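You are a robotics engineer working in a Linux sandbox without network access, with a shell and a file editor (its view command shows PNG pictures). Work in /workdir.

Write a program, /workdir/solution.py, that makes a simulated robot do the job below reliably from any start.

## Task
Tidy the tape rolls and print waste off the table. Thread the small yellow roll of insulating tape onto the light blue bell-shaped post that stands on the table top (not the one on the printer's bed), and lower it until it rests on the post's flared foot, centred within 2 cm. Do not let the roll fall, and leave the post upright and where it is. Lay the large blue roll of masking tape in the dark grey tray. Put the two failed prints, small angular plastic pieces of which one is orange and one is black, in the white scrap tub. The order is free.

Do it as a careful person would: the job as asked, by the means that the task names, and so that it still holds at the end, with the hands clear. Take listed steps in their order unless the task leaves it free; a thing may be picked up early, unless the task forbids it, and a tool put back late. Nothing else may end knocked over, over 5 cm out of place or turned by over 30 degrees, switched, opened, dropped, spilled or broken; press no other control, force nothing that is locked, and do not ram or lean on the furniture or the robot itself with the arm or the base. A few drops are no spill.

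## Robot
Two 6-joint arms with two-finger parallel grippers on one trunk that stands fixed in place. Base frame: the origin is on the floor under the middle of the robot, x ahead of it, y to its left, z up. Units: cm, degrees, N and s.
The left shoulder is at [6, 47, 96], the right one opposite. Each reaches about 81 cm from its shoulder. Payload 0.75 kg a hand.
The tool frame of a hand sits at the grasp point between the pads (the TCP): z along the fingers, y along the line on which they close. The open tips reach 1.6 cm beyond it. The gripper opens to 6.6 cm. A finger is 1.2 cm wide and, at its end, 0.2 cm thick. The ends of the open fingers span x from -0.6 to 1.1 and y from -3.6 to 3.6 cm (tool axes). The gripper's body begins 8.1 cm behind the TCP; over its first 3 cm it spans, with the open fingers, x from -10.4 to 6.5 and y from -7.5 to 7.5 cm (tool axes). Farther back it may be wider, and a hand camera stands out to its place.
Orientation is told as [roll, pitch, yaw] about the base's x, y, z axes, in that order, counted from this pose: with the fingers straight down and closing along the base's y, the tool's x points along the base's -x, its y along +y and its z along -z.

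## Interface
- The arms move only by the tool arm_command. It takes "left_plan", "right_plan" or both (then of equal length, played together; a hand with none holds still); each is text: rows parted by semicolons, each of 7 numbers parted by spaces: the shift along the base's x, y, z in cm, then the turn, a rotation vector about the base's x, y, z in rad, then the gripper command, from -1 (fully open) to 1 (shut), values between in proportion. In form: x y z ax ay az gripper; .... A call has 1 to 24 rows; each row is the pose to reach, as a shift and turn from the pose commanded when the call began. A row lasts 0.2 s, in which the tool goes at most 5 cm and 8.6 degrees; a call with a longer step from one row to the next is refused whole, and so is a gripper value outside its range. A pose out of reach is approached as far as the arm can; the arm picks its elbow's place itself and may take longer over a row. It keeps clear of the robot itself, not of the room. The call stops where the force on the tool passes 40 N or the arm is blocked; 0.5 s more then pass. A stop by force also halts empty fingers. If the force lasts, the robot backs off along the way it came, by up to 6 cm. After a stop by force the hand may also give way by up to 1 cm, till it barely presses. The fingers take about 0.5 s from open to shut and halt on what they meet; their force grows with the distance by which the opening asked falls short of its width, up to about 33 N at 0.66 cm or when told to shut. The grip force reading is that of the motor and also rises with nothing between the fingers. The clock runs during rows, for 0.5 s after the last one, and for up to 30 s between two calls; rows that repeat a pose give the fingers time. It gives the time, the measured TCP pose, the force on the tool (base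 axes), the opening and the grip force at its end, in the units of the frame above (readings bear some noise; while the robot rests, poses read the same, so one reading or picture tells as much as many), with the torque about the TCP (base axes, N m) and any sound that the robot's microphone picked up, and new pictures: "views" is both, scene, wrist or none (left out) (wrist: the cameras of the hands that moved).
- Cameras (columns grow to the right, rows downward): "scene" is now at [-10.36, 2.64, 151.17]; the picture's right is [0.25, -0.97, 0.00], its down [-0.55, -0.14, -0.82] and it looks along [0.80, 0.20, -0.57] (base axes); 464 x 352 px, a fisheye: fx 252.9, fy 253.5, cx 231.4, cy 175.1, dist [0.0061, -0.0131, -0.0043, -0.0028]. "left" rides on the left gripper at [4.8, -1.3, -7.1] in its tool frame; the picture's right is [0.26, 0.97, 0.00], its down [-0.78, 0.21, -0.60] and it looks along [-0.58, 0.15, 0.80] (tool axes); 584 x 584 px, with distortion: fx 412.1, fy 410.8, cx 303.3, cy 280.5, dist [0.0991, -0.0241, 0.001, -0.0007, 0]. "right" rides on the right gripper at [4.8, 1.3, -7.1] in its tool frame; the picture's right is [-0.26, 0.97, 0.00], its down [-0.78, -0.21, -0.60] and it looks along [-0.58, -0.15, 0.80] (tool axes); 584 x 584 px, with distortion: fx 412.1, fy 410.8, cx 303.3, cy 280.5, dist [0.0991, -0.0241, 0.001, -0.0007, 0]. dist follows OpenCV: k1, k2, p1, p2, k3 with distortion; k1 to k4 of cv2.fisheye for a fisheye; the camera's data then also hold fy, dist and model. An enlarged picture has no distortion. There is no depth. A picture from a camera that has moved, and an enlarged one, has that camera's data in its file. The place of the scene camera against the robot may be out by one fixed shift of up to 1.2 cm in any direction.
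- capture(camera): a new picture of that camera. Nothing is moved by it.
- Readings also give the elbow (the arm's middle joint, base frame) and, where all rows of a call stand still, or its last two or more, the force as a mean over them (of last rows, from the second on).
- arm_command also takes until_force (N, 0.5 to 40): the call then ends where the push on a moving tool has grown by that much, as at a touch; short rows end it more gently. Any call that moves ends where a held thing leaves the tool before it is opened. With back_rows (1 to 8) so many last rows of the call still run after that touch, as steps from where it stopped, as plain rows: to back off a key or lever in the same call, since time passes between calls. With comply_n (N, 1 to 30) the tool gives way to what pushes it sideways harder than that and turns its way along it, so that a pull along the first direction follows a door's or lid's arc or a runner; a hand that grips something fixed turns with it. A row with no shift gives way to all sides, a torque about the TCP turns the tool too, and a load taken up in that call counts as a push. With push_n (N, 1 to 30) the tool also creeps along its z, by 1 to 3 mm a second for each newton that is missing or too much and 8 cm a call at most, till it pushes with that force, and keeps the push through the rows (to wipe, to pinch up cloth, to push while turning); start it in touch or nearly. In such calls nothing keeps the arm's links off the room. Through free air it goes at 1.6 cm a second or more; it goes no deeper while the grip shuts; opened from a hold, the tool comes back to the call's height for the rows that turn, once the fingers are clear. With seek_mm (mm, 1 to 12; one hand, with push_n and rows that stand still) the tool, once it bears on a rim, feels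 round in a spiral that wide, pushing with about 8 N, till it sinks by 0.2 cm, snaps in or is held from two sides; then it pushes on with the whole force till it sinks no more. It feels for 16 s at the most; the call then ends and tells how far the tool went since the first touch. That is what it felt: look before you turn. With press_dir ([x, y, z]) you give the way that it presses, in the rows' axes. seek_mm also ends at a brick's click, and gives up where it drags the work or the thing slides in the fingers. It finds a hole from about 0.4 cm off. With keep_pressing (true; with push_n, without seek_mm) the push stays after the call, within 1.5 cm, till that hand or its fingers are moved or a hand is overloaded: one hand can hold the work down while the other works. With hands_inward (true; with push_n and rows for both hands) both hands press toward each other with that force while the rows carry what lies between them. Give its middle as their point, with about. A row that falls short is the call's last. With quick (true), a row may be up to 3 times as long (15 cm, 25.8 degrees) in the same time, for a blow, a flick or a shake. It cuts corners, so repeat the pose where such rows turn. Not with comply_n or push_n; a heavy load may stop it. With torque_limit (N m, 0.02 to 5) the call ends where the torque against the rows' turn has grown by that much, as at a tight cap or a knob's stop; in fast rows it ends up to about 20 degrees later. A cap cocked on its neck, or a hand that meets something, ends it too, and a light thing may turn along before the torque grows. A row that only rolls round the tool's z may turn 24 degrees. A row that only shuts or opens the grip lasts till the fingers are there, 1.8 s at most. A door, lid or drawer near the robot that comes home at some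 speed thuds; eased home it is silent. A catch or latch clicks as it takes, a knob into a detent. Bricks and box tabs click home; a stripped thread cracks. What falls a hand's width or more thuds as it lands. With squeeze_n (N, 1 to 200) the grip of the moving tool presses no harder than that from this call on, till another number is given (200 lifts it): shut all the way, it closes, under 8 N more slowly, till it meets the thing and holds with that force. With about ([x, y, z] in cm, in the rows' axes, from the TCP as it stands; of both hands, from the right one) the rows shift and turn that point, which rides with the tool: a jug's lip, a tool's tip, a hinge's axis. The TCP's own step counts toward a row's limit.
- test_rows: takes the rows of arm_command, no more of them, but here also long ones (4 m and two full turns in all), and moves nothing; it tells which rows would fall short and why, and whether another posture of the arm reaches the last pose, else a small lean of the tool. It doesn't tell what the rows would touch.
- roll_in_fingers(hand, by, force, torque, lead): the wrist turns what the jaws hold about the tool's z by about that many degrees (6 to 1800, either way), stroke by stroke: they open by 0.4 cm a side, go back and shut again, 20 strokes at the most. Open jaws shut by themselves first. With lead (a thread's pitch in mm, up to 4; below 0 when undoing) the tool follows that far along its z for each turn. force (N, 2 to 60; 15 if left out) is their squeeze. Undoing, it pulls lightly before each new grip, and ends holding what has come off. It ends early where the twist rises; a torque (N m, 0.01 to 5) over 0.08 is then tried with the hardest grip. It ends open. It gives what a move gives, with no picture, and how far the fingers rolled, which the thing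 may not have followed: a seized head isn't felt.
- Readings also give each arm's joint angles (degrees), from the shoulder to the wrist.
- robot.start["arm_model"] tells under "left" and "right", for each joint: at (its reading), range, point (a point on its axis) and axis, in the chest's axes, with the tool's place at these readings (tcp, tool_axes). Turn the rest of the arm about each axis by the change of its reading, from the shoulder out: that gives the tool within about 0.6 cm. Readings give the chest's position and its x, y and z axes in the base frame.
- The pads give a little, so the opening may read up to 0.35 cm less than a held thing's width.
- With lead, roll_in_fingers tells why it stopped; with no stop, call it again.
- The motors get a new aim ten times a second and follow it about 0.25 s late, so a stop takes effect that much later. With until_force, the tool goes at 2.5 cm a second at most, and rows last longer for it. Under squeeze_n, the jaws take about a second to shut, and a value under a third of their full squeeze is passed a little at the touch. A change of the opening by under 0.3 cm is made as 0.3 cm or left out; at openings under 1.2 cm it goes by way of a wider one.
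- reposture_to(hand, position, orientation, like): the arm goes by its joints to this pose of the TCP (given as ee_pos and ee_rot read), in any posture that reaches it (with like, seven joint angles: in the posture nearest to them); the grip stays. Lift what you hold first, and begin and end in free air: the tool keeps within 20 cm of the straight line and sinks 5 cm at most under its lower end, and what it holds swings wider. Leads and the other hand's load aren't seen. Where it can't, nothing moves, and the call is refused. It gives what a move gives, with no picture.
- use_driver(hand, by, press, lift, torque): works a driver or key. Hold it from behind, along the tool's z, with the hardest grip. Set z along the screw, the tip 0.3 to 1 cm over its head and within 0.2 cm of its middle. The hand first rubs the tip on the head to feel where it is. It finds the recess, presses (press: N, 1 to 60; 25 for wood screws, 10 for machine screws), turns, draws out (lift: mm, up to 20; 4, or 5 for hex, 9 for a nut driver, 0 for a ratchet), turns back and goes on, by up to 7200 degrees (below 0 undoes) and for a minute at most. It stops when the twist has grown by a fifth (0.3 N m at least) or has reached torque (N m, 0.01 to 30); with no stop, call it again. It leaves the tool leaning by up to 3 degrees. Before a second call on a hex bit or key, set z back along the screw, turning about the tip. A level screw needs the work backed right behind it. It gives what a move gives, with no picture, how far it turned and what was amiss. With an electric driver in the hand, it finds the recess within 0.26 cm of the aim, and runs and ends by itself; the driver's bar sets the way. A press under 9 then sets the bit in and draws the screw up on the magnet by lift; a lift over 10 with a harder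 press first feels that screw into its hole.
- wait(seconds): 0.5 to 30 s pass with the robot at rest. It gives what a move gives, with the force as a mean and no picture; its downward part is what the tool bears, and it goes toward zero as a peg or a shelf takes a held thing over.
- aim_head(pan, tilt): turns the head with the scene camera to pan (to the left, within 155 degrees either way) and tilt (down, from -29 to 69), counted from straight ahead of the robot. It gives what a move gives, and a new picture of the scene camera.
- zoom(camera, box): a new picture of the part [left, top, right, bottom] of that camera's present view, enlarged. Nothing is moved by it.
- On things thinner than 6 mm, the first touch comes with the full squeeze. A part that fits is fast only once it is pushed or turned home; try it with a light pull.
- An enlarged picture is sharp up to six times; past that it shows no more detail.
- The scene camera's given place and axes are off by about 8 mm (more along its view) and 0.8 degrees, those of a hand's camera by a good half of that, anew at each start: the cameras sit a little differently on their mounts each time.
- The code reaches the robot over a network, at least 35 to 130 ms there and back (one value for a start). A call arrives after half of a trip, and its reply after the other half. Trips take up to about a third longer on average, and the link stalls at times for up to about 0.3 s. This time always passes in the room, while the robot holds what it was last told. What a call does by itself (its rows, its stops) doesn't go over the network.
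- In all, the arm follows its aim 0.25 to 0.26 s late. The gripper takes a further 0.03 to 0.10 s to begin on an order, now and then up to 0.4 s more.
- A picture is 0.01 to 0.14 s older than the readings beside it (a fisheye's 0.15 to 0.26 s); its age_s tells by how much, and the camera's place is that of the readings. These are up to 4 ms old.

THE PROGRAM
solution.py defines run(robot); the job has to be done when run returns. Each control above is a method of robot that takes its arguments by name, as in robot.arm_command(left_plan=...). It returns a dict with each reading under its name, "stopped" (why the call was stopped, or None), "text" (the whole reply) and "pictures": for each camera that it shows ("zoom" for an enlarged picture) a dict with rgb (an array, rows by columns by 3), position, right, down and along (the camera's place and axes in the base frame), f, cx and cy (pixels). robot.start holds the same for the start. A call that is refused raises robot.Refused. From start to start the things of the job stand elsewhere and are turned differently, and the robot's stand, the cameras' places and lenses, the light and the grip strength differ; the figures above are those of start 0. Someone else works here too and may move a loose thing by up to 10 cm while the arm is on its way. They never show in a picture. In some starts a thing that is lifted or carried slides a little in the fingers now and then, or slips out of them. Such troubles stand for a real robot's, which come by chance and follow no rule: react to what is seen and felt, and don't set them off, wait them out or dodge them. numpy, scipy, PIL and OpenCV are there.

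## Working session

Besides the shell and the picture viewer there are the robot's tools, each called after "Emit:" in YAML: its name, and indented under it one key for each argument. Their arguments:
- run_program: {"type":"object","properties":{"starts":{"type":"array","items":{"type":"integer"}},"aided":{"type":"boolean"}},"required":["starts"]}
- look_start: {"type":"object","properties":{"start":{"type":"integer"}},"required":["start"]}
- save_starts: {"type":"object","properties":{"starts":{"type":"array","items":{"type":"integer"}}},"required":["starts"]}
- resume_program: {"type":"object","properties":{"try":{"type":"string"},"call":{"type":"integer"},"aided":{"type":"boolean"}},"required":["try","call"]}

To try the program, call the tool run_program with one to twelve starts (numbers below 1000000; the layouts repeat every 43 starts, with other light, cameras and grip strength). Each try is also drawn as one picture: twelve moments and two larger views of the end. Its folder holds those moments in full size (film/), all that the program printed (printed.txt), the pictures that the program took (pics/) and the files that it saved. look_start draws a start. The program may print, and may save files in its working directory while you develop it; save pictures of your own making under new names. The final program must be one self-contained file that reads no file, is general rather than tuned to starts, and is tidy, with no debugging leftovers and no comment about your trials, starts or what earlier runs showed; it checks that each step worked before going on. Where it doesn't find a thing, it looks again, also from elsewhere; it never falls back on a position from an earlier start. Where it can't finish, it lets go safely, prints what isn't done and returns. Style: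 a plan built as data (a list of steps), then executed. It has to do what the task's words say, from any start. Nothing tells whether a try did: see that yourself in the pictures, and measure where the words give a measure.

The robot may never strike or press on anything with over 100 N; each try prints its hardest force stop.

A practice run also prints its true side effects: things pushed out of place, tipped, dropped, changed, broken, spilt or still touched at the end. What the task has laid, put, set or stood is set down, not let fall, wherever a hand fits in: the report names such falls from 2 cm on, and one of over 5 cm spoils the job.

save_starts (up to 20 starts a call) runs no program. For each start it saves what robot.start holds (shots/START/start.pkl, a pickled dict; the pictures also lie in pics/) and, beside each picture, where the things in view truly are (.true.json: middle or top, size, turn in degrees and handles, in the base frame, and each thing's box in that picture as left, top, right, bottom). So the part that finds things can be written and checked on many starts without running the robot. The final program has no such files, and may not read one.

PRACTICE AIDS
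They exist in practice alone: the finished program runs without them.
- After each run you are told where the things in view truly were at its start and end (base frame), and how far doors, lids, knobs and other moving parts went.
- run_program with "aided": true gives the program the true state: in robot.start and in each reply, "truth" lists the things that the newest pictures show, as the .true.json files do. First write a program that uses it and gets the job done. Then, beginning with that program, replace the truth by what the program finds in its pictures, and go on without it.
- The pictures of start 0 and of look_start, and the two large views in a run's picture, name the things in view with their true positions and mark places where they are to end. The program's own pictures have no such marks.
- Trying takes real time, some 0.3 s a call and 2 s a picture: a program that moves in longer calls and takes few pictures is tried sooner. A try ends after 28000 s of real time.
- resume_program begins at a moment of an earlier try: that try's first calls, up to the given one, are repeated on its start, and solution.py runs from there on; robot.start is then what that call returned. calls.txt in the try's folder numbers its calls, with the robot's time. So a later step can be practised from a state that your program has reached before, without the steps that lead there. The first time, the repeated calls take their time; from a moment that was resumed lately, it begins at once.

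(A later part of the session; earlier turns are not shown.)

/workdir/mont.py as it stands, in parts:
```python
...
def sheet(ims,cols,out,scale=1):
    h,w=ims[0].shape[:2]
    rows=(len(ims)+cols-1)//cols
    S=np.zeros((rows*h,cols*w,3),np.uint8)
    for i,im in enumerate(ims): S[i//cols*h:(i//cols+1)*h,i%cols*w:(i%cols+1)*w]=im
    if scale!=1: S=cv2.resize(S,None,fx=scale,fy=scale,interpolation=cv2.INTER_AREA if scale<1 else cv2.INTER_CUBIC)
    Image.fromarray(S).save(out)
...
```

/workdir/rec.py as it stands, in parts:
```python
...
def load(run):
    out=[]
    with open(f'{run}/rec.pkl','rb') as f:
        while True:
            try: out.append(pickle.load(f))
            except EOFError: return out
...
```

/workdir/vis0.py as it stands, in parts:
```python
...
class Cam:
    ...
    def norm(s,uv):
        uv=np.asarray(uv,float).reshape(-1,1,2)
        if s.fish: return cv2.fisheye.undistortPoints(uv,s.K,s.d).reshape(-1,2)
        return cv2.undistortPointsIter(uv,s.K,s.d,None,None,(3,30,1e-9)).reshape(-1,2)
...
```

View /workdir/runs/022_start372/film.png

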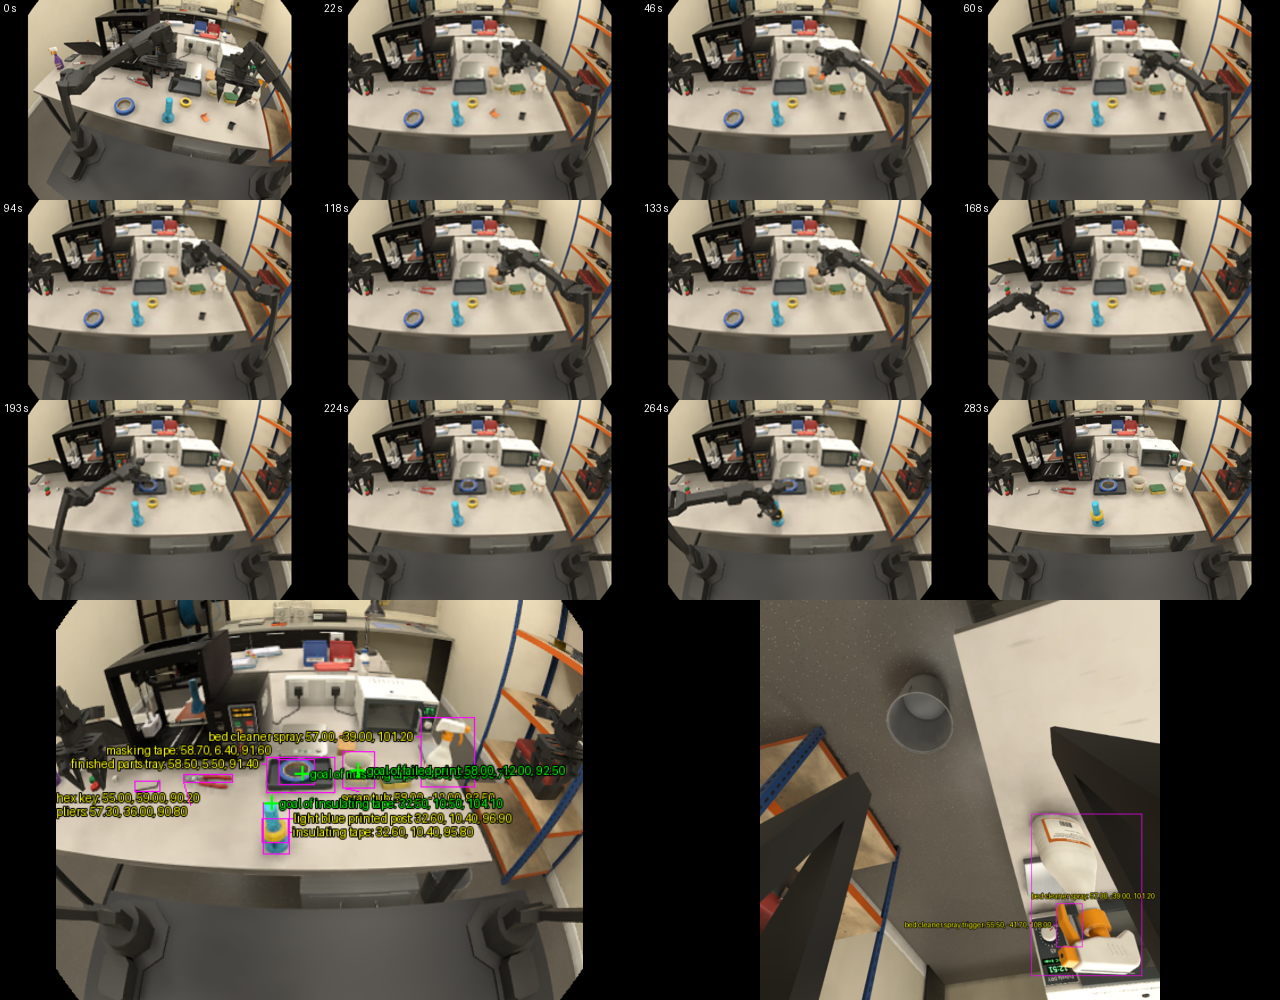

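```bash
cd /workdir && cat > tubs2.py <<'E'
"""crops of the tub from the hand pictures taken after each release (unaided runs)"""
import sys,glob,json,cv2,numpy as np
from mont import sheet
run=sys.argv[1]; T=eval(sys.argv[2]); ims=[]
for s,(x,y) in T.items():
    best=[]
    for f in sorted(glob.glob(f'runs/{run}_start{s}/pics/*.json')):
        if not f.endswith(('left.json','right.json')): continue
        c=json.load(open(f)); v=np.array([x,y,93.])-c['position']; d=np.linalg.norm(v); p=np.array([v@c['right'],v@c['down'],v@c['along']])
        if p[2]<=0: continue
        u=c['f']*p[:2]/p[2]+(c['cx'],c['cy'])
        if d<32 and (abs(u-292)<290).all(): best.append((f,u,d,-v[2]/d))
    print(s,[(b[0].split('/')[-1][:3],round(b[2]),round(b[3],2)) for b in best])
E
python tubs2.py 022 "{372:(58,-12),373:(58,-12),374:(56.6,-21.9),375:(55.1,-1.9),377:(58,-32),379:(58.5,-22.1),380:(58,-22),382:(63,-27),383:(58.6,-1),384:(60.2,-32.3),385:(68.2,-21.6),386:(59.9,-6.8)}"; cat mont.py; grep -n "^def \|^class \|    def " solution.py
```

```text
372 [('009', 24, np.float64(0.79)), ('024', 17, np.float64(0.8)), ('027', 15, np.float64(0.76)), ('029', 13, np.float64(0.73)), ('032', 11, np.float64(0.67)), ('039', 18, np.float64(0.79)), ('047', 24, np.float64(0.79)), ('055', 31, np.float64(0.16)), ('062', 17, np.float64(0.8)), ('065', 15, np.float64(0.78)), ('067', 13, np.float64(0.75)), ('070', 11, np.float64(0.74)), ('077', 17, np.float64(0.81)), ('138', 31, np.float64(0.24)), ('140', 30, np.float64(0.13)), ('142', 28, np.float64(0.13)), ('146', 29, np.float64(0.26))]
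373 [('009', 24, np.float64(0.8)), ('024', 17, np.float64(0.81)), ('027', 14, np.float64(0.76)), ('030', 12, np.float64(0.73)), ('032', 10, np.float64(0.67)), ('040', 17, np.float64(0.79)), ('048', 24, np.float64(0.79)), ('063', 16, np.float64(0.8)), ('066', 14, np.float64(0.78)), ('068', 12, np.float64(0.73)), ('070', 11, np.float64(0.73)), ('078', 17, np.float64(0.8))]
374 [('009', 24, np.float64(0.87)), ('011', 30, np.float64(0.65)), ('023', 24, np.float64(0.88)), ('025', 29, np.float64(0.68)), ('028', 22, np.float64(0.47)), ('035', 21, np.float64(0.49)), ('038', 17, np.float64(0.89)), ('041', 15, np.float64(0.87)), ('044', 12, np.float64(0.85)), ('046', 10, np.float64(0.82)), ('054', 18, np.float64(0.89)), ('062', 24, np.float64(0.88)), ('067', 29, np.float64(0.36)), ('070', 27, np.float64(0.24)), ('074', 29, np.float64(0.37)), ('077', 18, np.float64(0.87)), ('080', 16, np.float64(0.88)), ('082', 13, np.float64(0.86)), ('084', 12, np.float64(0.88)), ('091', 18, np.float64(0.88)), ('123', 29, np.float64(0.84)), ('152', 29, np.float64(0.84)), ('190', 31, np.float64(0.63))]
375 [('009', 24, np.float64(0.73)), ('024', 17, np.float64(0.76)), ('027', 15, np.float64(0.73)), ('030', 13, np.float64(0.67)), ('032', 11, np.float64(0.62)), ('040', 17, np.float64(0.74)), ('049', 24, np.float64(0.74)), ('051', 28, np.float64(0.65)), ('064', 16, np.float64(0.77)), ('067', 14, np.float64(0.71)), ('069', 12, np.float64(0.68)), ('071', 11, np.float64(0.61)), ('079', 16, np.float64(0.76)), ('148', 31, np.float64(0.28))]
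377 [('009', 23, np.float64(0.91)), ('014', 24, np.float64(0.47)), ('021', 24, np.float64(0.47)), ('024', 18, np.float64(0.9)), ('027', 15, np.float64(0.89)), ('029', 13, np.float64(0.88)), ('032', 11, np.float64(0.87)), ('039', 18, np.float64(0.9)), ('047', 23, np.float64(0.9)), ('049', 31, np.float64(0.62)), ('062', 18, np.float64(0.9)), ('065', 16, np.float64(0.9)), ('072', 18, np.float64(0.9)), ('075', 15, np.float64(0.9)), ('078', 13, np.float64(0.9)), ('082', 12, np.float64(0.91)), ('085', 12, np.float64(0.9)), ('088', 11, np.float64(0.91)), ('095', 17, np.float64(0.91))]
379 [('009', 24, np.float64(0.85)), ('014', 30, np.float64(0.33)), ('021', 25, np.float64(0.85)), ('023', 30, np.float64(0.63)), ('026', 24, np.float64(0.42)), ('029', 21, np.float64(0.28)), ('033', 23, np.float64(0.44)), ('036', 18, np.float64(0.87)), ('039', 15, np.float64(0.85)), ('041', 12, np.float64(0.83)), ('044', 10, np.float64(0.81)), ('051', 18, np.float64(0.87)), ('059', 26, np.float64(0.85)), ('073', 18, np.float64(0.86)), ('077', 15, np.float64(0.85)), ('079', 13, np.float64(0.84)), ('081', 12, np.float64(0.83)), ('088', 18, np.float64(0.86)), ('172', 28, np.float64(0.73)), ('175', 26, np.float64(0.69)), ('177', 25, np.float64(0.64)), ('179', 23, np.float64(0.54)), ('181', 21, np.float64(0.41))]
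380 [('009', 23, np.float64(0.87)), ('026', 18, np.float64(0.88)), ('029', 15, np.float64(0.86)), ('032', 12, np.float64(0.84)), ('034', 10, np.float64(0.82)), ('042', 18, np.float64(0.87)), ('050', 23, np.float64(0.86)), ('055', 31, np.float64(0.29)), ('064', 24, np.float64(0.86)), ('080', 18, np.float64(0.87)), ('083', 15, np.float64(0.85)), ('085', 13, np.float64(0.84)), ('087', 12, np.float64(0.84)), ('094', 18, np.float64(0.86)), ('160', 31, np.float64(0.59)), ('162', 30, np.float64(0.54)), ('164', 28, np.float64(0.44)), ('166', 27, np.float64(0.32))]
382 [('009', 23, np.float64(0.84)), ('024', 17, np.float64(0.85)), ('027', 15, np.float64(0.81)), ('029', 12, np.float64(0.77)), ('032', 10, np.float64(0.74)), ('039', 18, np.float64(0.84)), ('047', 24, np.float64(0.83)), ('052', 27, np.float64(0.35)), ('055', 25, np.float64(0.22)), ('059', 26, np.float64(0.37)), ('062', 18, np.float64(0.83)), ('065', 15, np.float64(0.81)), ('067', 13, np.float64(0.8)), ('070', 12, np.float64(0.8)), ('077', 18, np.float64(0.83)), ('139', 25, np.float64(0.7))]
383 [('009', 22, np.float64(0.67)), ('024', 24, np.float64(0.67)), ('026', 31, np.float64(0.58)), ('042', 13, np.float64(0.66)), ('044', 12, np.float64(0.6)), ('047', 10, np.float64(0.52)), ('063', 24, np.float64(0.67)), ('068', 28, np.float64(0.29)), ('071', 26, np.float64(0.15)), ('075', 27, np.float64(0.29)), ('077', 17, np.float64(0.67)), ('080', 14, np.float64(0.62)), ('083', 12, np.float64(0.57)), ('085', 11, np.float64(0.52)), ('099', 30, np.float64(0.58)), ('129', 30, np.float64(0.57))]
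384 [('009', 23, np.float64(0.89)), ('011', 27, np.float64(0.75)), ('014', 20, np.float64(0.52)), ('023', 24, np.float64(0.88)), ('025', 28, np.float64(0.71)), ('028', 24, np.float64(0.44)), ('031', 22, np.float64(0.3)), ('035', 23, np.float64(0.45)), ('038', 18, np.float64(0.88)), ('041', 15, np.float64(0.86)), ('043', 13, np.float64(0.85)), ('046', 10, np.float64(0.82)), ('054', 18, np.float64(0.88)), ('062', 24, np.float64(0.87)), ('064', 32, np.float64(0.63)), ('067', 26, np.float64(0.41)), ('070', 24, np.float64(0.29)), ('074', 25, np.float64(0.43)), ('077', 18, np.float64(0.88)), ('080', 16, np.float64(0.87)), ('082', 14, np.float64(0.87)), ('090', 18, np.float64(0.88)), ('094', 16, np.float64(0.87)), ('096', 14, np.float64(0.87)), ('098', 12, np.float64(0.87)), ('105', 18, np.float64(0.88))]
385 [('009', 28, np.float64(0.63)), ('024', 18, np.float64(0.74)), ('027', 15, np.float64(0.71)), ('029', 13, np.float64(0.68)), ('032', 10, np.float64(0.63)), ('040', 18, np.float64(0.73)), ('048', 29, np.float64(0.66)), ('064', 16, np.float64(0.77)), ('067', 14, np.float64(0.72)), ('069', 12, np.float64(0.69)), ('072', 11, np.float64(0.62)), ('079', 16, np.float64(0.76)), ('081', 30, np.float64(0.63))]
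386 [('010', 22, np.float64(0.72)), ('025', 17, np.float64(0.79)), ('028', 15, np.float64(0.73)), ('030', 13, np.float64(0.68)), ('033', 11, np.float64(0.62)), ('040', 17, np.float64(0.78)), ('050', 24, np.float64(0.71)), ('055', 26, np.float64(0.33)), ('062', 25, np.float64(0.35)), ('065', 17, np.float64(0.75)), ('068', 15, np.float64(0.7)), ('070', 13, np.float64(0.66)), ('085', 30, np.float64(0.32)), ('087', 31, np.float64(0.32)), ('089', 30, np.float64(0.49)), ('113', 24, np.float64(0.72)), ('121', 32, np.float64(0.51)), ('189', 31, np.float64(0.38)), ('191', 30, np.float64(0.27))]
import sys,pickle,numpy as np,cv2
from PIL import Image
def sheet(ims,cols,out,scale=1):
    h,w=ims[0].shape[:2]
    rows=(len(ims)+cols-1)//cols
    S=np.zeros((rows*h,cols*w,3),np.uint8)
    for i,im in enumerate(ims): S[i//cols*h:(i//cols+1)*h,i%cols*w:(i%cols+1)*w]=im
    if scale!=1: S=cv2.resize(S,None,fx=scale,fy=scale,interpolation=cv2.INTER_AREA if scale<1 else cv2.INTER_CUBIC)
    Image.fromarray(S).save(out)
if __name__=='__main__':
    cam=sys.argv[1];ims=[]
    for s in map(int,sys.argv[3:]):
        im=pickle.load(open(f'shots/{s}/start.pkl','rb'))['pictures'][cam]['rgb'].copy()
        cv2.putText(im,str(s),(5,25),0,0.9,(255,0,0),2);ims.append(im)
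    sheet(ims,4 if cam=='scene' else 3,sys.argv[2])
20:class Trouble(Exception):
26:def shift(x=0.0, y=0.0, z=0.0):
33:def turn(axis, degrees):
43:def pointing(heading, tilt):
48:def inverse(pose):
52:def place_of(pose):
56:def transform(pose, points):
60:def nudge(pose, change):
70:def gap(pose, start):
77:def length(vectors):
81:def between(start, end, stride, twist):
88:def heading_of(vector):
102:def arm_frames(shoulder, joints):
110:def solve_joints(shoulder, tool):
124:def lead(joints, sense):
131:class Arm:
134:    def __init__(self, robot, side):
141:    def read(self, reply):
149:    def command(self, joints):
152:    def reset(self, joints):
162:    def follow(self, path):
172:    def grip(self, opening):
177:    def play(self, poses):
197:def revolved(*profile):
201:def wedge(*levels):
206:def block(xs, ys, zs):
210:def section(level):
220:def along_loop(corners, spacing, measure=None):
230:def loft_distance(loft, points):
239:class Shape:
245:    def __init__(self, *lofts, cavity=None, mouth=None, cut=-np.inf):
253:    def distance(self, points, solid):
257:    def skin(self, spacing, rise):
269:def finger_shape(opening, tips_only=False):
277:def palm_shape(side):
305:def ramp(value, zero, one):
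309:def grid(xs, ys, step):
316:def camera_pose(picture):
322:class View:
325:    def __init__(self, rgb, filled, focal, centre, camera, whites):
342:    def of(cls, pictures, whites):
361:    def project(self, points):
365:    def sample(image, pixels):
372:    def silhouette(self, shape, pose, margin, hollow=False):
383:    def likeness(self, look):
405:    def blurred(self, look, pixels):
422:def edge_stencil(look):
427:def outline(view, shape, pose, count):
454:def pixel_rates(view, pose, points):
462:def slide(view, clear, pattern, pose, covariance):
490:def align(view, clear, pattern, pose, covariance):
499:def find_edges(view, clear, look, pixels, normals, reach):
518:def is_in_sight(pixels, usable):
525:def fit_outline(view, clear, pattern, pose, expected, covariance):
566:def stacked(records):
571:def chain_poses(chain, values):
577:class Estimator:
580:    def __init__(self):
585:    def add_block(self, *spreads):
591:    def pose(self, chain):
594:    def relative(self, cameras, things):
607:    def expect(self, camera, thing):
612:    def add_sighting(self, camera, thing, fit):
649:def lying(shape, attitude):
655:def ways_to_lie(kind, fallen):
666:def around(place):
670:class World:
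673:    def __init__(self, arms):
684:    def chain(self, body):
690:    def pose(self, name):
693:    def middle(self, name):
696:    def table_height(self):
699:    def frames(self, side, joints):
705:    def tool(self, side):
708:    def joints_for(self, side, tool):
712:    def camera(self, carrier, picture):
718:    def put(self, name, carrier, pose, spreads):
723:    def release(self, name):
730:    def bin(self, name):
736:    def drop(self, name):
744:    def holds(self, vessel, name):
751:    def cover(self, view, camera, but):
770:    def clear(cover, pattern, pose):
773:    def confirm(self, view, camera, name):
798:    def search(self, view, camera, name, spots):
833:    def follow(self, view, camera, name, slacks):
844:    def update(self, view, camera):
860:    def shows_in_tub(self, view, camera, name):
873:class Room:
876:    def __init__(self, world):
880:    def map_clutter(self, view, camera):
905:    def bare_around(self, x, y):
909:    def distances(self, points, ignore, into, far):
933:    def crowding(self, points, radius=0.0, close=(), ignore=(), into=None, wanted=2.5):
951:def withdrawn(tool, back, up):
957:def gripping(point, heading, tilt, depth=1.0):
962:def unspun(pose):
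967:class AcrossRoll:
972:    def grasp(pose, bearing, heading, tilt):
978:class ByWall:
983:    def grasp(pose, bearing, heading, tilt, flank):
988:class OnPrint:
995:    def grasp(cls, pose, _bearing, choice, tilt, along):
1004:def standing(in_hand, place, heading):
1010:class OverPost:
1016:    def placing(goal, bearing, in_hand, heading):
1021:    def holds(world, name):
1026:class InTray:
1032:    def placing(goal, bearing, in_hand, heading, along, pitch):
1040:    def holds(world, name):
1045:class InTub:
1050:    def __init__(self, floor):
1053:    def placing(self, goal, bearing, in_hand, x, y, z, heading, tilt, roll, lean):
1063:    def holds(world, name):
1067:class OnTable:
1072:    def __init__(self, room, place, reach):
1075:    def placing(self, goal, bearing, in_hand, x, y, heading):
1089:def minimise(cost, bounds):
1096:class Planner:
1099:    def __init__(self, world, room, side):
1105:    def bearing(self, pose):
1108:    def effort(self, tools, opening, into=None, **manner):
1123:    def grasp(self, name, grip, numbers):
1127:    def placing(self, seat, in_hand, numbers):
1134:    def placing_cost(self, name, seat, in_hand, opening, numbers):
1140:    def choose_placing(self, name, seat, in_hand, opening):
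1143:    def choose_grasp(self, name, grip, seat):
1148:        def held(numbers):
1152:        def cost(*numbers):
1163:    def choose_view(self, target, aside, ignore):
1165:        def tool(heading, tilt, distance):
1169:        def cost(heading, tilt, distance):
1177:    def route(self, goal, load=None):
1179:        def legs(first, last, counts):
1194:def best_transfer(planners, name, grip, seat):
1198:def next_transfer(planners, name, grip, seat, good_enough):
1219:class Head:
1222:    def __init__(self, robot, world):
1226:    def view(self, boxes):
1230:    def look_at(self, name, half=55):
1239:class Hand:
1242:    def __init__(self, robot, world, room, head, side):
1248:    def tool(self):
1251:    def in_hand(self):
1254:    def view(self):
1258:    def has_lost_load(self):
1261:    def move(self, path):
1266:    def travel(self, tool):
1269:    def slide(self, tool):
1272:    def is_parked(self):
1275:    def park(self):
1279:    def inspect(self, name):
1292:    def sees_in_tub(self, name):
1302:    def scout(self, name):
1312:    def watch(self, name, way, planned, with_head=False):
1326:    def approach(self, name, way, tolerance):
1341:    def withdraw(self):
1346:    def pick(self, name, grip, seat):
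1355:        def way():
1376:    def release_opening(self):
1379:    def let_go(self):
1386:    def put_down(self):
1393:        def way():
1401:    def put_back(self):
1411:    def recover(self):
1437:class Job:
1440:    def __init__(self, robot):
1448:    def holder(self):
1451:    def nearest_hand(self, name):
1454:    def park(self):
1459:    def survey(self):
1472:    def find(self, name):
1487:    def is_done(self, step):
1491:    def take_up(self, step):
1508:    def deliver(self, hand):
1521:    def advance(self, step):
1528:    def unload(self):
1533:    def safely(self, action, *arguments):
1544:    def carry_out(self, step):
1557:def run(robot):
```

```bash
cd /workdir && cat > tubs3.py <<'E'
"""crops of the tub from chosen hand pictures"""
import sys,glob,json,cv2,numpy as np
from mont import sheet
run=sys.argv[1]; T=eval(sys.argv[2]); ims=[]; N=330
for s,(x,y,n) in T.items():
    f=glob.glob(f'runs/{run}_start{s}/pics/{n:03d}_*.json')[0]
    c=json.load(open(f)); v=np.array([x,y,93.])-c['position']; d=np.linalg.norm(v); p=np.array([v@c['right'],v@c['down'],v@c['along']])
    u=c['f']*p[:2]/p[2]+(c['cx'],c['cy']); h=412*7/d; k=N/(2*h)
    im=cv2.warpAffine(cv2.imread(f[:-4]+'png')[...,::-1].copy(),np.array([[k,0,N/2-k*u[0]],[0,k,N/2-k*u[1]]]),(N,N))
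    cv2.putText(im,f"{s}:{f.split('/')[-1][:-5]}",(4,18),0,0.6,(255,0,0),2); ims.append(im)
sheet(ims,4,'v/tubs022.png')
E
ls runs/022_start383/pics/*.png | sed -n 35,46p;  ls runs/022_start386/pics/*.png | sed -n 30,40p
python tubs3.py 022 "{372:(58,-12,77),373:(58,-12,78),374:(56.6,-21.9,91),375:(55.1,-1.9,79),377:(58,-32,95),379:(58.5,-22.1,88),380:(58,-22,94),382:(63,-27,77),383:(58.6,-1,85),384:(60.2,-32.3,105),385:(68.2,-21.6,79),386:(59.9,-6.8,70)}"; sed -n 1276,1567p solution.py
```

```text
runs/022_start383/pics/078_zoom.png
runs/022_start383/pics/080_right.png
runs/022_start383/pics/083_right.png
runs/022_start383/pics/085_right.png
runs/022_start383/pics/092_right.png
runs/022_start383/pics/094_zoom.png
runs/022_start383/pics/095_zoom.png
runs/022_start383/pics/096_zoom.png
runs/022_start383/pics/099_left.png
runs/022_start383/pics/101_left.png
runs/022_start383/pics/103_left.png
runs/022_start383/pics/107_left.png
runs/022_start386/pics/070_right.png
runs/022_start386/pics/080_zoom.png
runs/022_start386/pics/081_zoom.png
runs/022_start386/pics/082_zoom.png
runs/022_start386/pics/085_right.png
runs/022_start386/pics/087_right.png
runs/022_start386/pics/089_right.png
runs/022_start386/pics/093_left.png
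runs/022_start386/pics/096_left.png
runs/022_start386/pics/099_left.png
runs/022_start386/pics/103_right.png
        if not self.is_parked():
            self.move(self.planner.route(self.arm.home, self.load))

    def inspect(self, name):
        """Looks at a thing from nearby, from other sides too if need be; tells whether it is there."""
        for aside in (0, 40, -40):
            self.travel(self.planner.choose_view(self.world.middle(name), aside, (name,)))
            view, camera = self.view()
            seen = self.world.update(view, camera)[name]
            if seen and name in self.world.fallen and KINDS[name].shape is PRINT:
                self.world.search(view, camera, name, [self.world.middle(name)[:2]])
            if seen:
                return True
        self.world.missing.add(name)
        return False

    def sees_in_tub(self, name):
        """Looks into the tub for a print: from where the hand is, then from above."""
        for aside in (None, 0, 40):
            if aside is not None:
                self.travel(self.planner.choose_view(self.world.middle('tub'), aside, ('tub',)))
            view, camera = self.view()
            if self.world.update(view, camera)['tub'] is not False and self.world.shows_in_tub(view, camera, name):
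                return True
        return False

    def scout(self, name):
        """Sweeps the table from above with the hand's camera; tells whether the thing was found."""
        for heading in np.array([0, -30, -60]) * SIDES[self.side]:
            self.travel(shift(*self.arm.shoulder) @ turn('z', heading) @ shift(32, 0, 24) @ pointing(0, 0))
            view, camera = self.view()
            self.world.update(view, camera)
            if self.world.search(view, camera, name, EVERYWHERE):
                return True
        return False

    def watch(self, name, way, planned, with_head=False):
        """Looks, makes sure that the way still ends near the `planned` pose, and tells whether `name` was seen."""
        seen = self.world.update(*self.view())
        there = seen.get(name)
        if name and (with_head or there is False):
            from_head = self.head.look_at(name)
            there = there if from_head is None else there or from_head
        if self.load and seen[self.load] is False:
            raise Trouble(f'the {self.load} has turned in the fingers')
        change = gap(way()[-1], planned)
        if there is False or length(change[:3]) > 2 or length(change[3:]) > 12:
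            raise Trouble(f'the way to the {name or "table"} has changed')
        return there

    def approach(self, name, way, tolerance):
        """Goes along a way that is worked out anew after each picture; a stage that ends amiss is done again."""
        planned = way()[-1]
        for stage in range(1, len(way())):
            self.way_back, trim = way()[:stage], np.zeros(3)
            for leniency in (1.0, 1.1, 1.25, 1.5):
                self.slide(shift(*trim) @ way()[stage])
                trim += np.clip(0.5 * (place_of(way()[stage]) - place_of(self.tool())), -0.2, 0.2)
                self.watch(name, way, planned)
                if length((place_of(way()[stage]) - place_of(self.tool())) / tolerance) < leniency:
                    break
                self.slide(way()[stage - 1])
            else:
                raise Trouble(f'the {self.side} hand does not get to the {name or "table"}')

    def withdraw(self):
        while self.way_back:
            self.slide(self.way_back[-1])
            self.way_back.pop()

    def pick(self, name, grip, seat):
        """Looks at the seat and the thing, grips the thing so that it suits the seat, and lifts it."""
        for sight in filter(None, (seat.goal, name)):
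            if not self.inspect(sight):
                raise Trouble(f'the {sight} is not where it was')
        choice = self.planner.choose_grasp(name, grip, seat)
        if choice.cost > FEASIBLE:
            raise Trouble(f'the {self.side} hand has no room for the {name}')

        def way():
            return [tool[0] for tool in self.planner.grasp(name, grip, choice.numbers).way]

        grasp = self.planner.grasp(name, grip, choice.numbers)
        width, opening = np.max(grasp.width), np.max(grasp.opening)
        self.travel(way()[0])
        if not self.watch(name, way, way()[-1]) and length(self.world.middle(name) - self.lost_sight_at) > 1.5:
            self.lost_sight_at = self.world.middle(name)
            raise Trouble(f'the {name} is out of sight')
        self.arm.grip(opening)
        self.approach(name, way, 0.35)
        self.arm.grip(0)
        if not max(width - 0.6, 0.4 * width) < self.arm.width < width + 0.9:
            self.arm.grip(opening)
            raise Trouble(f'the fingers missed the {name}')
        self.world.put(name, self.side, self.world.pose(name), SLIDE)
        self.load, self.load_width, self.taken_at, self.seat = name, self.arm.width, self.tool(), seat
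        self.way_back = [shift(z=4) @ self.taken_at]
        self.withdraw()
        self.world.update(*self.view())

    def release_opening(self):
        return min(self.arm.width + RELEASE, OPEN)

    def let_go(self):
        self.world.release(self.load)
        self.load = None
        self.arm.grip(self.release_opening())
        self.withdraw()
        self.arm.grip(OPEN)

    def put_down(self):
        """Carries the load to its seat, lowers it by sight and lets go."""
        seat = self.seat
        choice = self.planner.choose_placing(self.load, seat, self.in_hand(), self.release_opening())
        if choice.cost > FEASIBLE:
            raise Trouble(f'the {self.side} hand has no room to put the {self.load} down')

        def way():
            return [tool[0] for tool in self.planner.placing(seat, self.in_hand(), choice.numbers).way]

        self.travel(way()[0])
        self.watch(seat.goal, way, way()[-1], with_head=True)
        self.approach(seat.goal, way, seat.tolerance)
        self.let_go()

    def put_back(self):
        """Returns the load to where it was taken from, as far down as it goes. This needs no sight of it."""
        name, above = self.load, shift(z=4) @ self.taken_at
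        self.travel(above)
        self.way_back = [above]
        with suppress(Trouble):
            self.slide(shift(z=0.2) @ self.taken_at)
        self.let_go()
        self.world.drop(name)

    def recover(self):
        """Backs out of wherever the hand is, and notes a lost load."""
        for _ in range(3):
            if self.has_lost_load():
                self.world.drop(self.load)
                self.load = None
            with suppress(Trouble):
                self.withdraw()
                if not self.load:
                    self.arm.grip(OPEN)
                return
        self.way_back = []


# ----------------------------------------------------------------------------------------------- the job

Step = namedtuple('Step', 'thing grip seat')
PLAN = [
    Step('orange print', OnPrint, InTub(floor=1.9)),
    Step('black print', OnPrint, InTub(floor=3.2)),
    Step('masking tape', ByWall, InTray),
    Step('insulating tape', AcrossRoll, OverPost),
]
ATTEMPTS = 6


class Job:
    """Carries out the steps, surveying the table after each attempt."""

    def __init__(self, robot):
        self.world = World({side: Arm(robot, side) for side in SIDES})
        for arm in self.world.arms.values():
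            arm.reset(arm.home)
        self.room, self.head = Room(self.world), Head(robot, self.world)
        self.hands = [Hand(robot, self.world, self.room, self.head, side) for side in SIDES]
        self.relayed, self.last_trouble = set(), None

    def holder(self):
        return next((hand for hand in self.hands if hand.load), None)

    def nearest_hand(self, name):
        return min(self.hands, key=lambda hand: length(hand.arm.shoulder - self.world.middle(name)))

    def park(self):
        for hand in self.hands:
            if not hand.load:
                hand.park()

    def survey(self):
        """Goes over the whole table with the head, the free hands out of the way."""
        self.park()
        world, (view, camera) = self.world, self.head.view(SURVEY_BOXES)
        for name, seen in world.update(view, camera).items():
            if seen is False and world.things[name].carrier == 'table':
                world.missing.add(name)
            if name in world.missing and world.search(view, camera, name, EVERYWHERE):
                world.binned.discard(name)
        world.missing -= world.binned
        if not self.holder():
            self.room.map_clutter(view, camera)

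    def find(self, name):
        """Looks with the hands for a thing that the head does not find: where it was, all over, then in the tub."""
        world = self.world
        if name in world.things and self.nearest_hand(name).inspect(name):
            return
        for hand in self.hands:
            self.park()
            if hand.scout(name):
                return
        if name in world.things and KINDS[name].shape is PRINT and 'tub' not in world.missing:
            self.park()
            if self.nearest_hand('tub').sees_in_tub(name) or world.holds('tub', name):
                return world.bin(name)
        raise Trouble(f'the {name} is nowhere to be seen')

    def is_done(self, step):
        names = {step.thing, step.seat.goal}
        return not self.holder() and not names & self.world.missing and step.seat.holds(self.world, step.thing)

    def take_up(self, step):
        """Picks the step's thing up with the hand that suits best, unless it turns out to be in its place."""
        world, (name, grip, seat) = self.world, step
        for sought in sorted(world.missing & {name, seat.goal, 'post'} - world.binned):
            self.find(sought)
            self.park()
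        if seat.goal == 'tub' and world.holds('tub', name):
            world.bin(name)
        if name in world.binned or self.is_done(step):
            return
        planners = [hand.planner for hand in self.hands]
        transfer = next_transfer(planners, name, grip, seat, FEASIBLE if name in self.relayed else EASY)
        if transfer.cost > FEASIBLE:
            world.missing.add(name)
            raise Trouble(f'neither hand has room for the {name}')
        next(hand for hand in self.hands if hand.side == transfer.side).pick(name, grip, transfer.seat)

    def deliver(self, hand):
        """Puts the hand's load down and looks whether it lies there."""
        world, name, goal = self.world, hand.load, hand.seat.goal
        hand.put_down()
        if goal is None:
            self.relayed.add(name)
        elif goal == 'tub':
            world.drop(name)
            if hand.sees_in_tub(name) or world.holds('tub', name):
                world.bin(name)
        elif not hand.inspect(name):
            world.drop(name)

    def advance(self, step):
        """Takes a step as far as it goes in one run, from the state that the last survey showed."""
        if not self.holder():
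            self.take_up(step)
        if self.holder():
            self.deliver(self.holder())

    def unload(self):
        for _ in range(3):
            if self.holder():
                self.safely(self.holder().put_back)

    def safely(self, action, *arguments):
        """Runs an action and tells whether it went through; if not, the hands back out."""
        try:
            action(*arguments)
            return True
        except (Trouble, np.linalg.LinAlgError) as trouble:
            self.last_trouble = trouble
            for hand in self.hands:
                hand.recover()
            return False

    def carry_out(self, step):
        """Tries until a survey shows the step done. A load that twice fails to be put down is put back."""
        failures = 0
        for _ in range(ATTEMPTS):
            if self.is_done(step):
                break
            failures = 0 if self.safely(self.advance, step) or not self.holder() else failures + 1
            if failures > 1:
                self.unload()
            self.safely(self.survey)
        self.unload()


def run(robot):
    """Goes through the plan twice: the second round takes up whatever the first one left undone."""
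    job, troubles = Job(robot), {}
    job.safely(job.survey)
    for step in PLAN * 2:
        job.carry_out(step)
        troubles[step] = job.last_trouble
    job.safely(job.park)
    for step in PLAN:
        if not job.is_done(step):
            print(f'not done: the {step.thing} to the {step.seat.goal} (last trouble: {troubles[step]})')
```

View /workdir/v/tubs022.png

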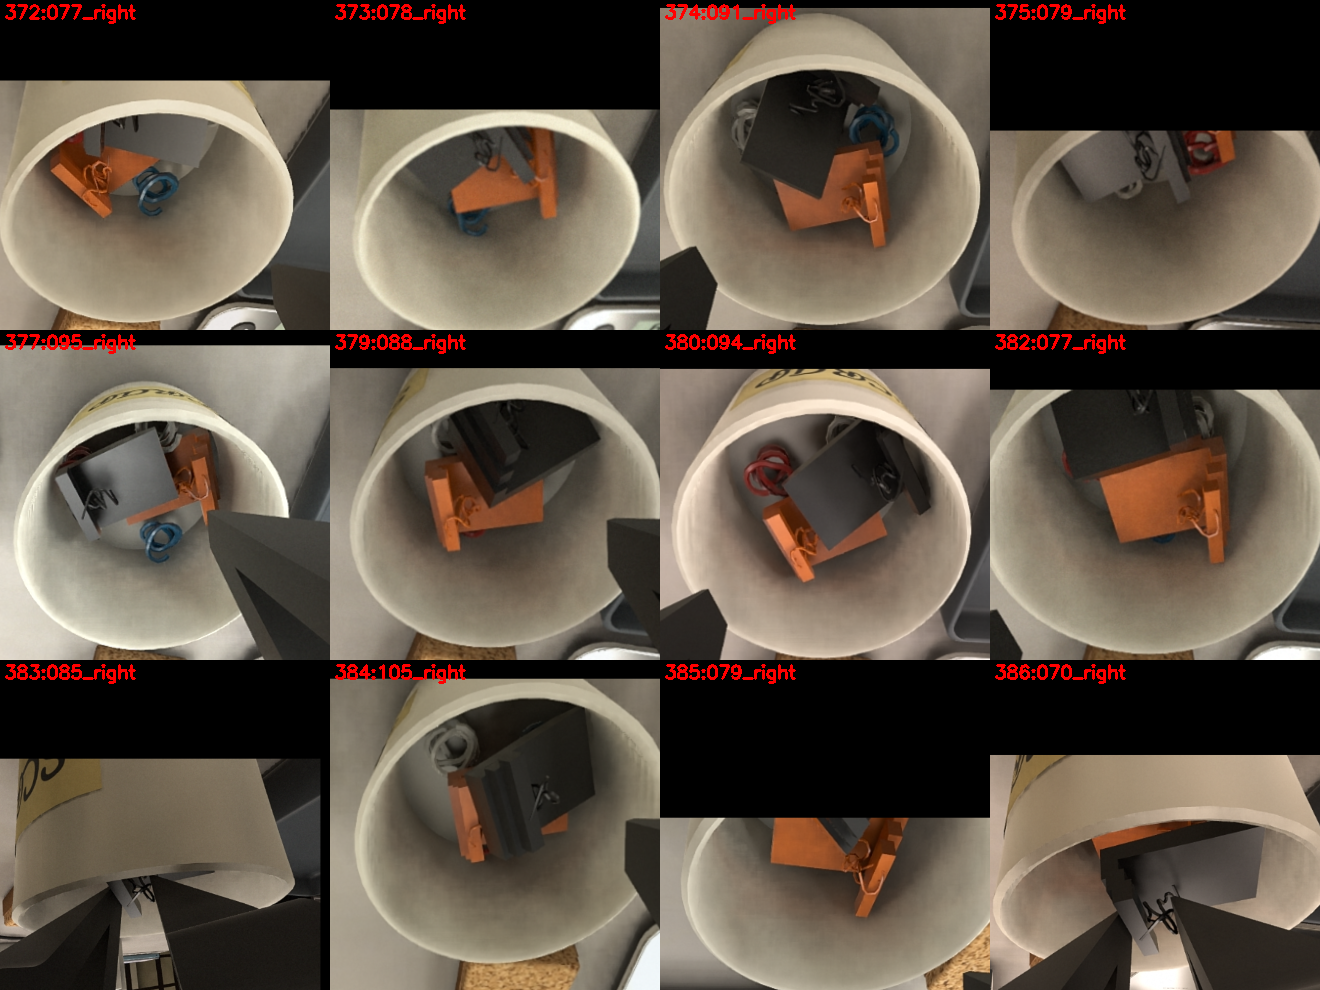

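```bash
cd /workdir && sed -n 1,400p runs/022_start386/calls.txt | awk '{printf "%s:%s:%s ", $1,$2,substr($4,1,4)} END{print ""}'; ls runs/022_start386/pics/*.png | xargs -n1 basename | sed 's/.png//' | tr '\n' ' '; echo; python - <<'E'
import glob,cv2,json,numpy as np
from mont import sheet
ims=[]
for s,ns in ((383,(47,55,85,92)),(386,(40,62,65,68,70,113,121,85))):
    for n in ns:
        fs=glob.glob(f'runs/022_start{s}/pics/{n:03d}_*.png')
        if not fs: print('none',s,n); continue
        im=cv2.resize(cv2.imread(fs[0])[...,::-1].copy(),(400,400),interpolation=cv2.INTER_AREA)
        print(s,n,json.load(open(fs[0][:-3]+'json'))['position'])
        cv2.putText(im,f"{s}:{fs[0].split('/')[-1][:-4]}",(4,18),0,0.6,(255,0,0),2); ims.append(im)
sheet(ims,4,'v/two022.png')
E
sed -n 131,195p solution.py; sed -n 1239,1276p solution.py
```

```text
1:1.7:repo 2:2.7:repo 3:4.0:aim_ 4:4.1:zoom 5:4.2:zoom 6:4.2:zoom 7:29.4:arm_ 8:30.6:arm_ 9:30.7:capt 10:33.4:arm_ 11:33.5:capt 12:40.9:arm_ 13:41.0:capt 14:42.9:arm_ 15:45.3:arm_ 16:45.4:capt 17:47.3:arm_ 18:49.6:arm_ 19:49.7:capt 20:56.1:arm_ 21:56.1:capt 22:56.4:zoom 23:58.5:arm_ 24:58.6:capt 25:60.7:arm_ 26:60.8:capt 27:62.7:arm_ 28:62.8:capt 29:65.5:arm_ 30:67.3:arm_ 31:69.1:arm_ 32:70.9:arm_ 33:72.8:arm_ 34:72.9:capt 35:78.5:arm_ 36:79.3:arm_ 37:79.3:zoom 38:79.4:zoom 39:79.5:zoom 40:105.2:arm_ 41:106.4:arm_ 42:106.5:capt 43:110.2:arm_ 44:110.2:capt 45:116.0:arm_ 46:116.0:capt 47:118.0:arm_ 48:120.5:arm_ 49:120.6:capt 50:122.5:arm_ 51:124.9:arm_ 52:124.9:capt 53:130.0:arm_ 54:130.1:capt 55:130.3:zoom 56:132.4:arm_ 57:132.5:capt 58:134.5:arm_ 59:134.5:capt 60:136.6:arm_ 61:137.4:repo 62:139.2:arm_ 63:141.2:arm_ 64:143.1:arm_ 65:145.1:arm_ 66:150.5:arm_ 67:150.5:zoom 68:150.6:zoom 69:150.7:zoom 70:168.2:arm_ 71:168.2:capt 72:170.2:arm_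 73:170.2:capt 74:173.7:arm_ 75:173.7:capt 76:178.8:arm_ 77:181.8:arm_ 78:181.9:capt 79:190.7:arm_ 80:190.8:capt 81:203.1:arm_ 82:203.1:capt 83:217.7:arm_ 84:220.7:arm_ 85:220.8:capt 86:227.8:arm_ 87:227.9:capt 88:237.7:arm_ 89:237.8:capt 90:251.9:arm_ 91:252.0:capt 92:257.2:arm_ 93:257.2:capt 94:262.8:arm_ 95:264.1:arm_ 96:264.2:zoom 97:264.2:zoom 98:264.3:zoom 99:282.4:arm_ 100:282.5:capt 101:286.3:arm_ 102:286.4:capt 103:290.6:arm_ 104:290.7:capt 105:292.6:arm_ 106:294.9:arm_ 107:295.0:capt 108:296.9:arm_ 109:299.2:arm_ 110:299.3:capt 111:304.9:arm_ 112:306.5:arm_ 113:306.5:capt 114:306.7:zoom 115:309.0:arm_ 116:309.1:capt 117:311.0:arm_ 118:311.0:capt 119:312.7:arm_ 120:312.8:capt 121:314.7:arm_ 122:316.4:arm_ 123:318.2:arm_ 124:320.2:arm_ 125:321.9:arm_ 126:324.0:arm_ 127:324.1:capt 128:329.4:arm_ 129:329.5:zoom 130:329.5:zoom 131:329.6:zoom 132:335.2:arm_ 133:335.2:capt 134:339.3:arm_ 135:339.4:capt 136:343.4:arm_ 137:343.4:capt 138:348.1:arm_ 139:348.1:zoom 140:348.2:zoom 141:348.3:zoom 142:353.9:arm_ 143:354.0:capt 144:357.4:arm_ 145:357.5:capt 146:361.5:arm_ 147:361.6:capt 148:364.2:arm_ 149:364.3:capt 150:366.5:arm_ 151:366.6:capt 152:368.6:arm_ 153:371.0:arm_ 154:371.0:capt 155:376.5:arm_ 156:376.5:capt 157:376.8:zoom 158:379.0:arm_ 159:379.1:capt 160:381.3:arm_ 161:381.3:capt 162:384.0:arm_ 163:384.0:capt 164:386.7:arm_ 165:386.7:capt 166:388.5:arm_ 167:390.9:arm_ 168:393.2:arm_ 169:395.0:arm_ 170:397.0:arm_ 171:400.1:arm_ 172:400.1:capt 173:405.3:arm_ 174:405.3:zoom 175:405.4:zoom 176:405.5:zoom 
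000_left 000_right 000_scene 003_scene 004_zoom 005_zoom 006_zoom 010_right 012_right 015_right 018_right 022_right 025_right 026_zoom 028_right 030_right 033_right 040_right 044_zoom 045_zoom 046_zoom 050_right 052_right 055_right 058_right 062_right 065_right 066_zoom 068_right 070_right 080_zoom 081_zoom 082_zoom 085_right 087_right 089_right 093_left 096_left 099_left 103_right 105_right 108_right 111_right 113_right 116_zoom 117_zoom 118_zoom 121_left 123_left 125_left 128_left 132_left 135_left 136_zoom 138_left 140_left 142_left 150_left 152_zoom 153_zoom 154_zoom 157_left 159_left 161_left 163_zoom 164_zoom 165_zoom 168_left 170_left 172_left 174_left 176_left 179_left 182_left 183_zoom 185_left 187_left 189_left 191_left 199_left 201_zoom 202_zoom 203_zoom 
383 47 [50.96, -5.55, 98.46]
none 383 55
383 85 [51.76, -7.1, 98.62]
383 92 [49.59, -9.13, 104.25]
386 40 [50.21, -11.0, 106.22]
386 62 [38.46, -16.4, 101.66]
386 65 [50.71, -12.98, 105.6]
386 68 [51.23, -12.5, 103.23]
386 70 [51.78, -11.95, 101.5]
386 113 [44.86, -13.15, 110.03]
386 121 [45.69, 16.65, 109.19]
386 85 [35.56, -21.67, 102.6]
class Arm:
    """Drives one arm to joint angles as they are read."""

    def __init__(self, robot, side):
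        self.robot, self.side = robot, side
        self.shoulder = np.array([6.0, 47.0 * SIDES[side], 96.0])
        self.home = solve_joints(self.shoulder, shift(25, self.shoulder[1], 118) @ pointing(0, 0))
        self.sense, self.opening, self.aim = np.zeros(6), OPEN, None
        self.read(robot.start)

    def read(self, reply):
        roll, pitch, yaw = reply[f'{self.side}_ee_rot']
        self.reading = (shift(*reply[f'{self.side}_ee_pos']) @ turn('z', yaw) @ turn('y', pitch)
                        @ turn('x', roll) @ pointing(0, 0))
        self.joints = solve_joints(self.shoulder, self.reading)
        self.posture = list(reply[f'{self.side}_joint angles'])
        self.width = reply[f'{self.side}_grip_width']

    def command(self, joints):
        return arm_frames(self.shoulder, joints + lead(joints, self.sense))[2]

    def reset(self, joints):
        """Goes to `joints` by an absolute command. Rows count from the last command, which is then known."""
        self.sense = np.zeros(6)
        aim = self.command(joints)
        orientation = Rotation.from_matrix((aim @ pointing(0, 0))[:3, :3]).as_euler('xyz', degrees=True)
        with suppress(self.robot.Refused):
            self.read(self.robot.reposture_to(hand=self.side, position=place_of(aim).tolist(),
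                                              orientation=orientation.tolist(), like=self.posture))
        self.aim = aim if np.abs(self.joints - joints).max() < 5 else self.command(self.joints)

    def follow(self, path):
        """Runs through the joint angles of `path` and settles."""
        rows, resting = [self.aim], self.joints
        for joints in path:
            moving = np.abs(joints - resting) > 0.04
            self.sense = np.where(moving, np.sign(joints - resting), self.sense)
            resting = np.where(moving, joints, resting)
            rows.extend(between(rows[-1], self.command(joints), 4.5, 8))
        self.play(rows[1:] + rows[-1:] * 3)

    def grip(self, opening):
        if opening != self.opening:
            self.opening = opening
            self.play([self.aim] * 5)

    def play(self, poses):
        for first in range(0, len(poses), 24):
            chunk = np.array(poses[first:first + 24])
            rows = gap(chunk, self.aim)
            rows = np.c_[rows[:, :3], np.radians(rows[:, 3:]), np.full(len(rows), 1 - 2 * self.opening / OPEN)]
            plan = ';'.join(' '.join(f'{value:.5f}' for value in row) for row in rows)
            try:
                reply = self.robot.arm_command(**{f'{self.side}_plan': plan}, views='none')
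            except self.robot.Refused as refusal:
                raise Trouble(f'a move of the {self.side} arm was refused: {refusal}') from refusal
            self.read(reply)
            self.aim = chunk[-1]
            if reply['stopped']:
                self.reset(self.joints)
                raise Trouble(f"the {self.side} arm was stopped: {reply['stopped']}")


# ----------------------------------------------------------------------------------------------- shapes
# A loft is a stack of rounded rectangles, each (z, middle x, middle y, half x, half y, radius added).
class Hand:
    """Looks, picks and puts down with one arm."""

    def __init__(self, robot, world, room, head, side):
        self.robot, self.world, self.head, self.side = robot, world, head, side
        self.arm, self.planner = world.arms[side], Planner(world, room, side)
        self.load = self.load_width = self.taken_at = self.seat = None
        self.way_back, self.whites, self.lost_sight_at = [], [], np.zeros(3)

    def tool(self):
        return self.world.tool(self.side)

    def in_hand(self):
        return inverse(self.tool()) @ self.world.pose(self.load)

    def view(self):
        picture = self.robot.capture(camera=self.side)['pictures'][self.side]
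        return View.of([picture], self.whites), self.world.camera(self.side, picture)

    def has_lost_load(self):
        return self.load and self.arm.width < 0.5 * self.load_width

    def move(self, path):
        self.arm.follow(path)
        if self.has_lost_load():
            raise Trouble(f'the {self.load} has left the fingers')

    def travel(self, tool):
        self.move(self.planner.route(self.world.joints_for(self.side, tool), self.load))

    def slide(self, tool):
        self.move(self.world.joints_for(self.side, between(self.tool(), tool, 0.7, 3)))

    def is_parked(self):
        return np.abs(self.arm.joints - self.arm.home).max() < 5

    def park(self):
        if not self.is_parked():
```

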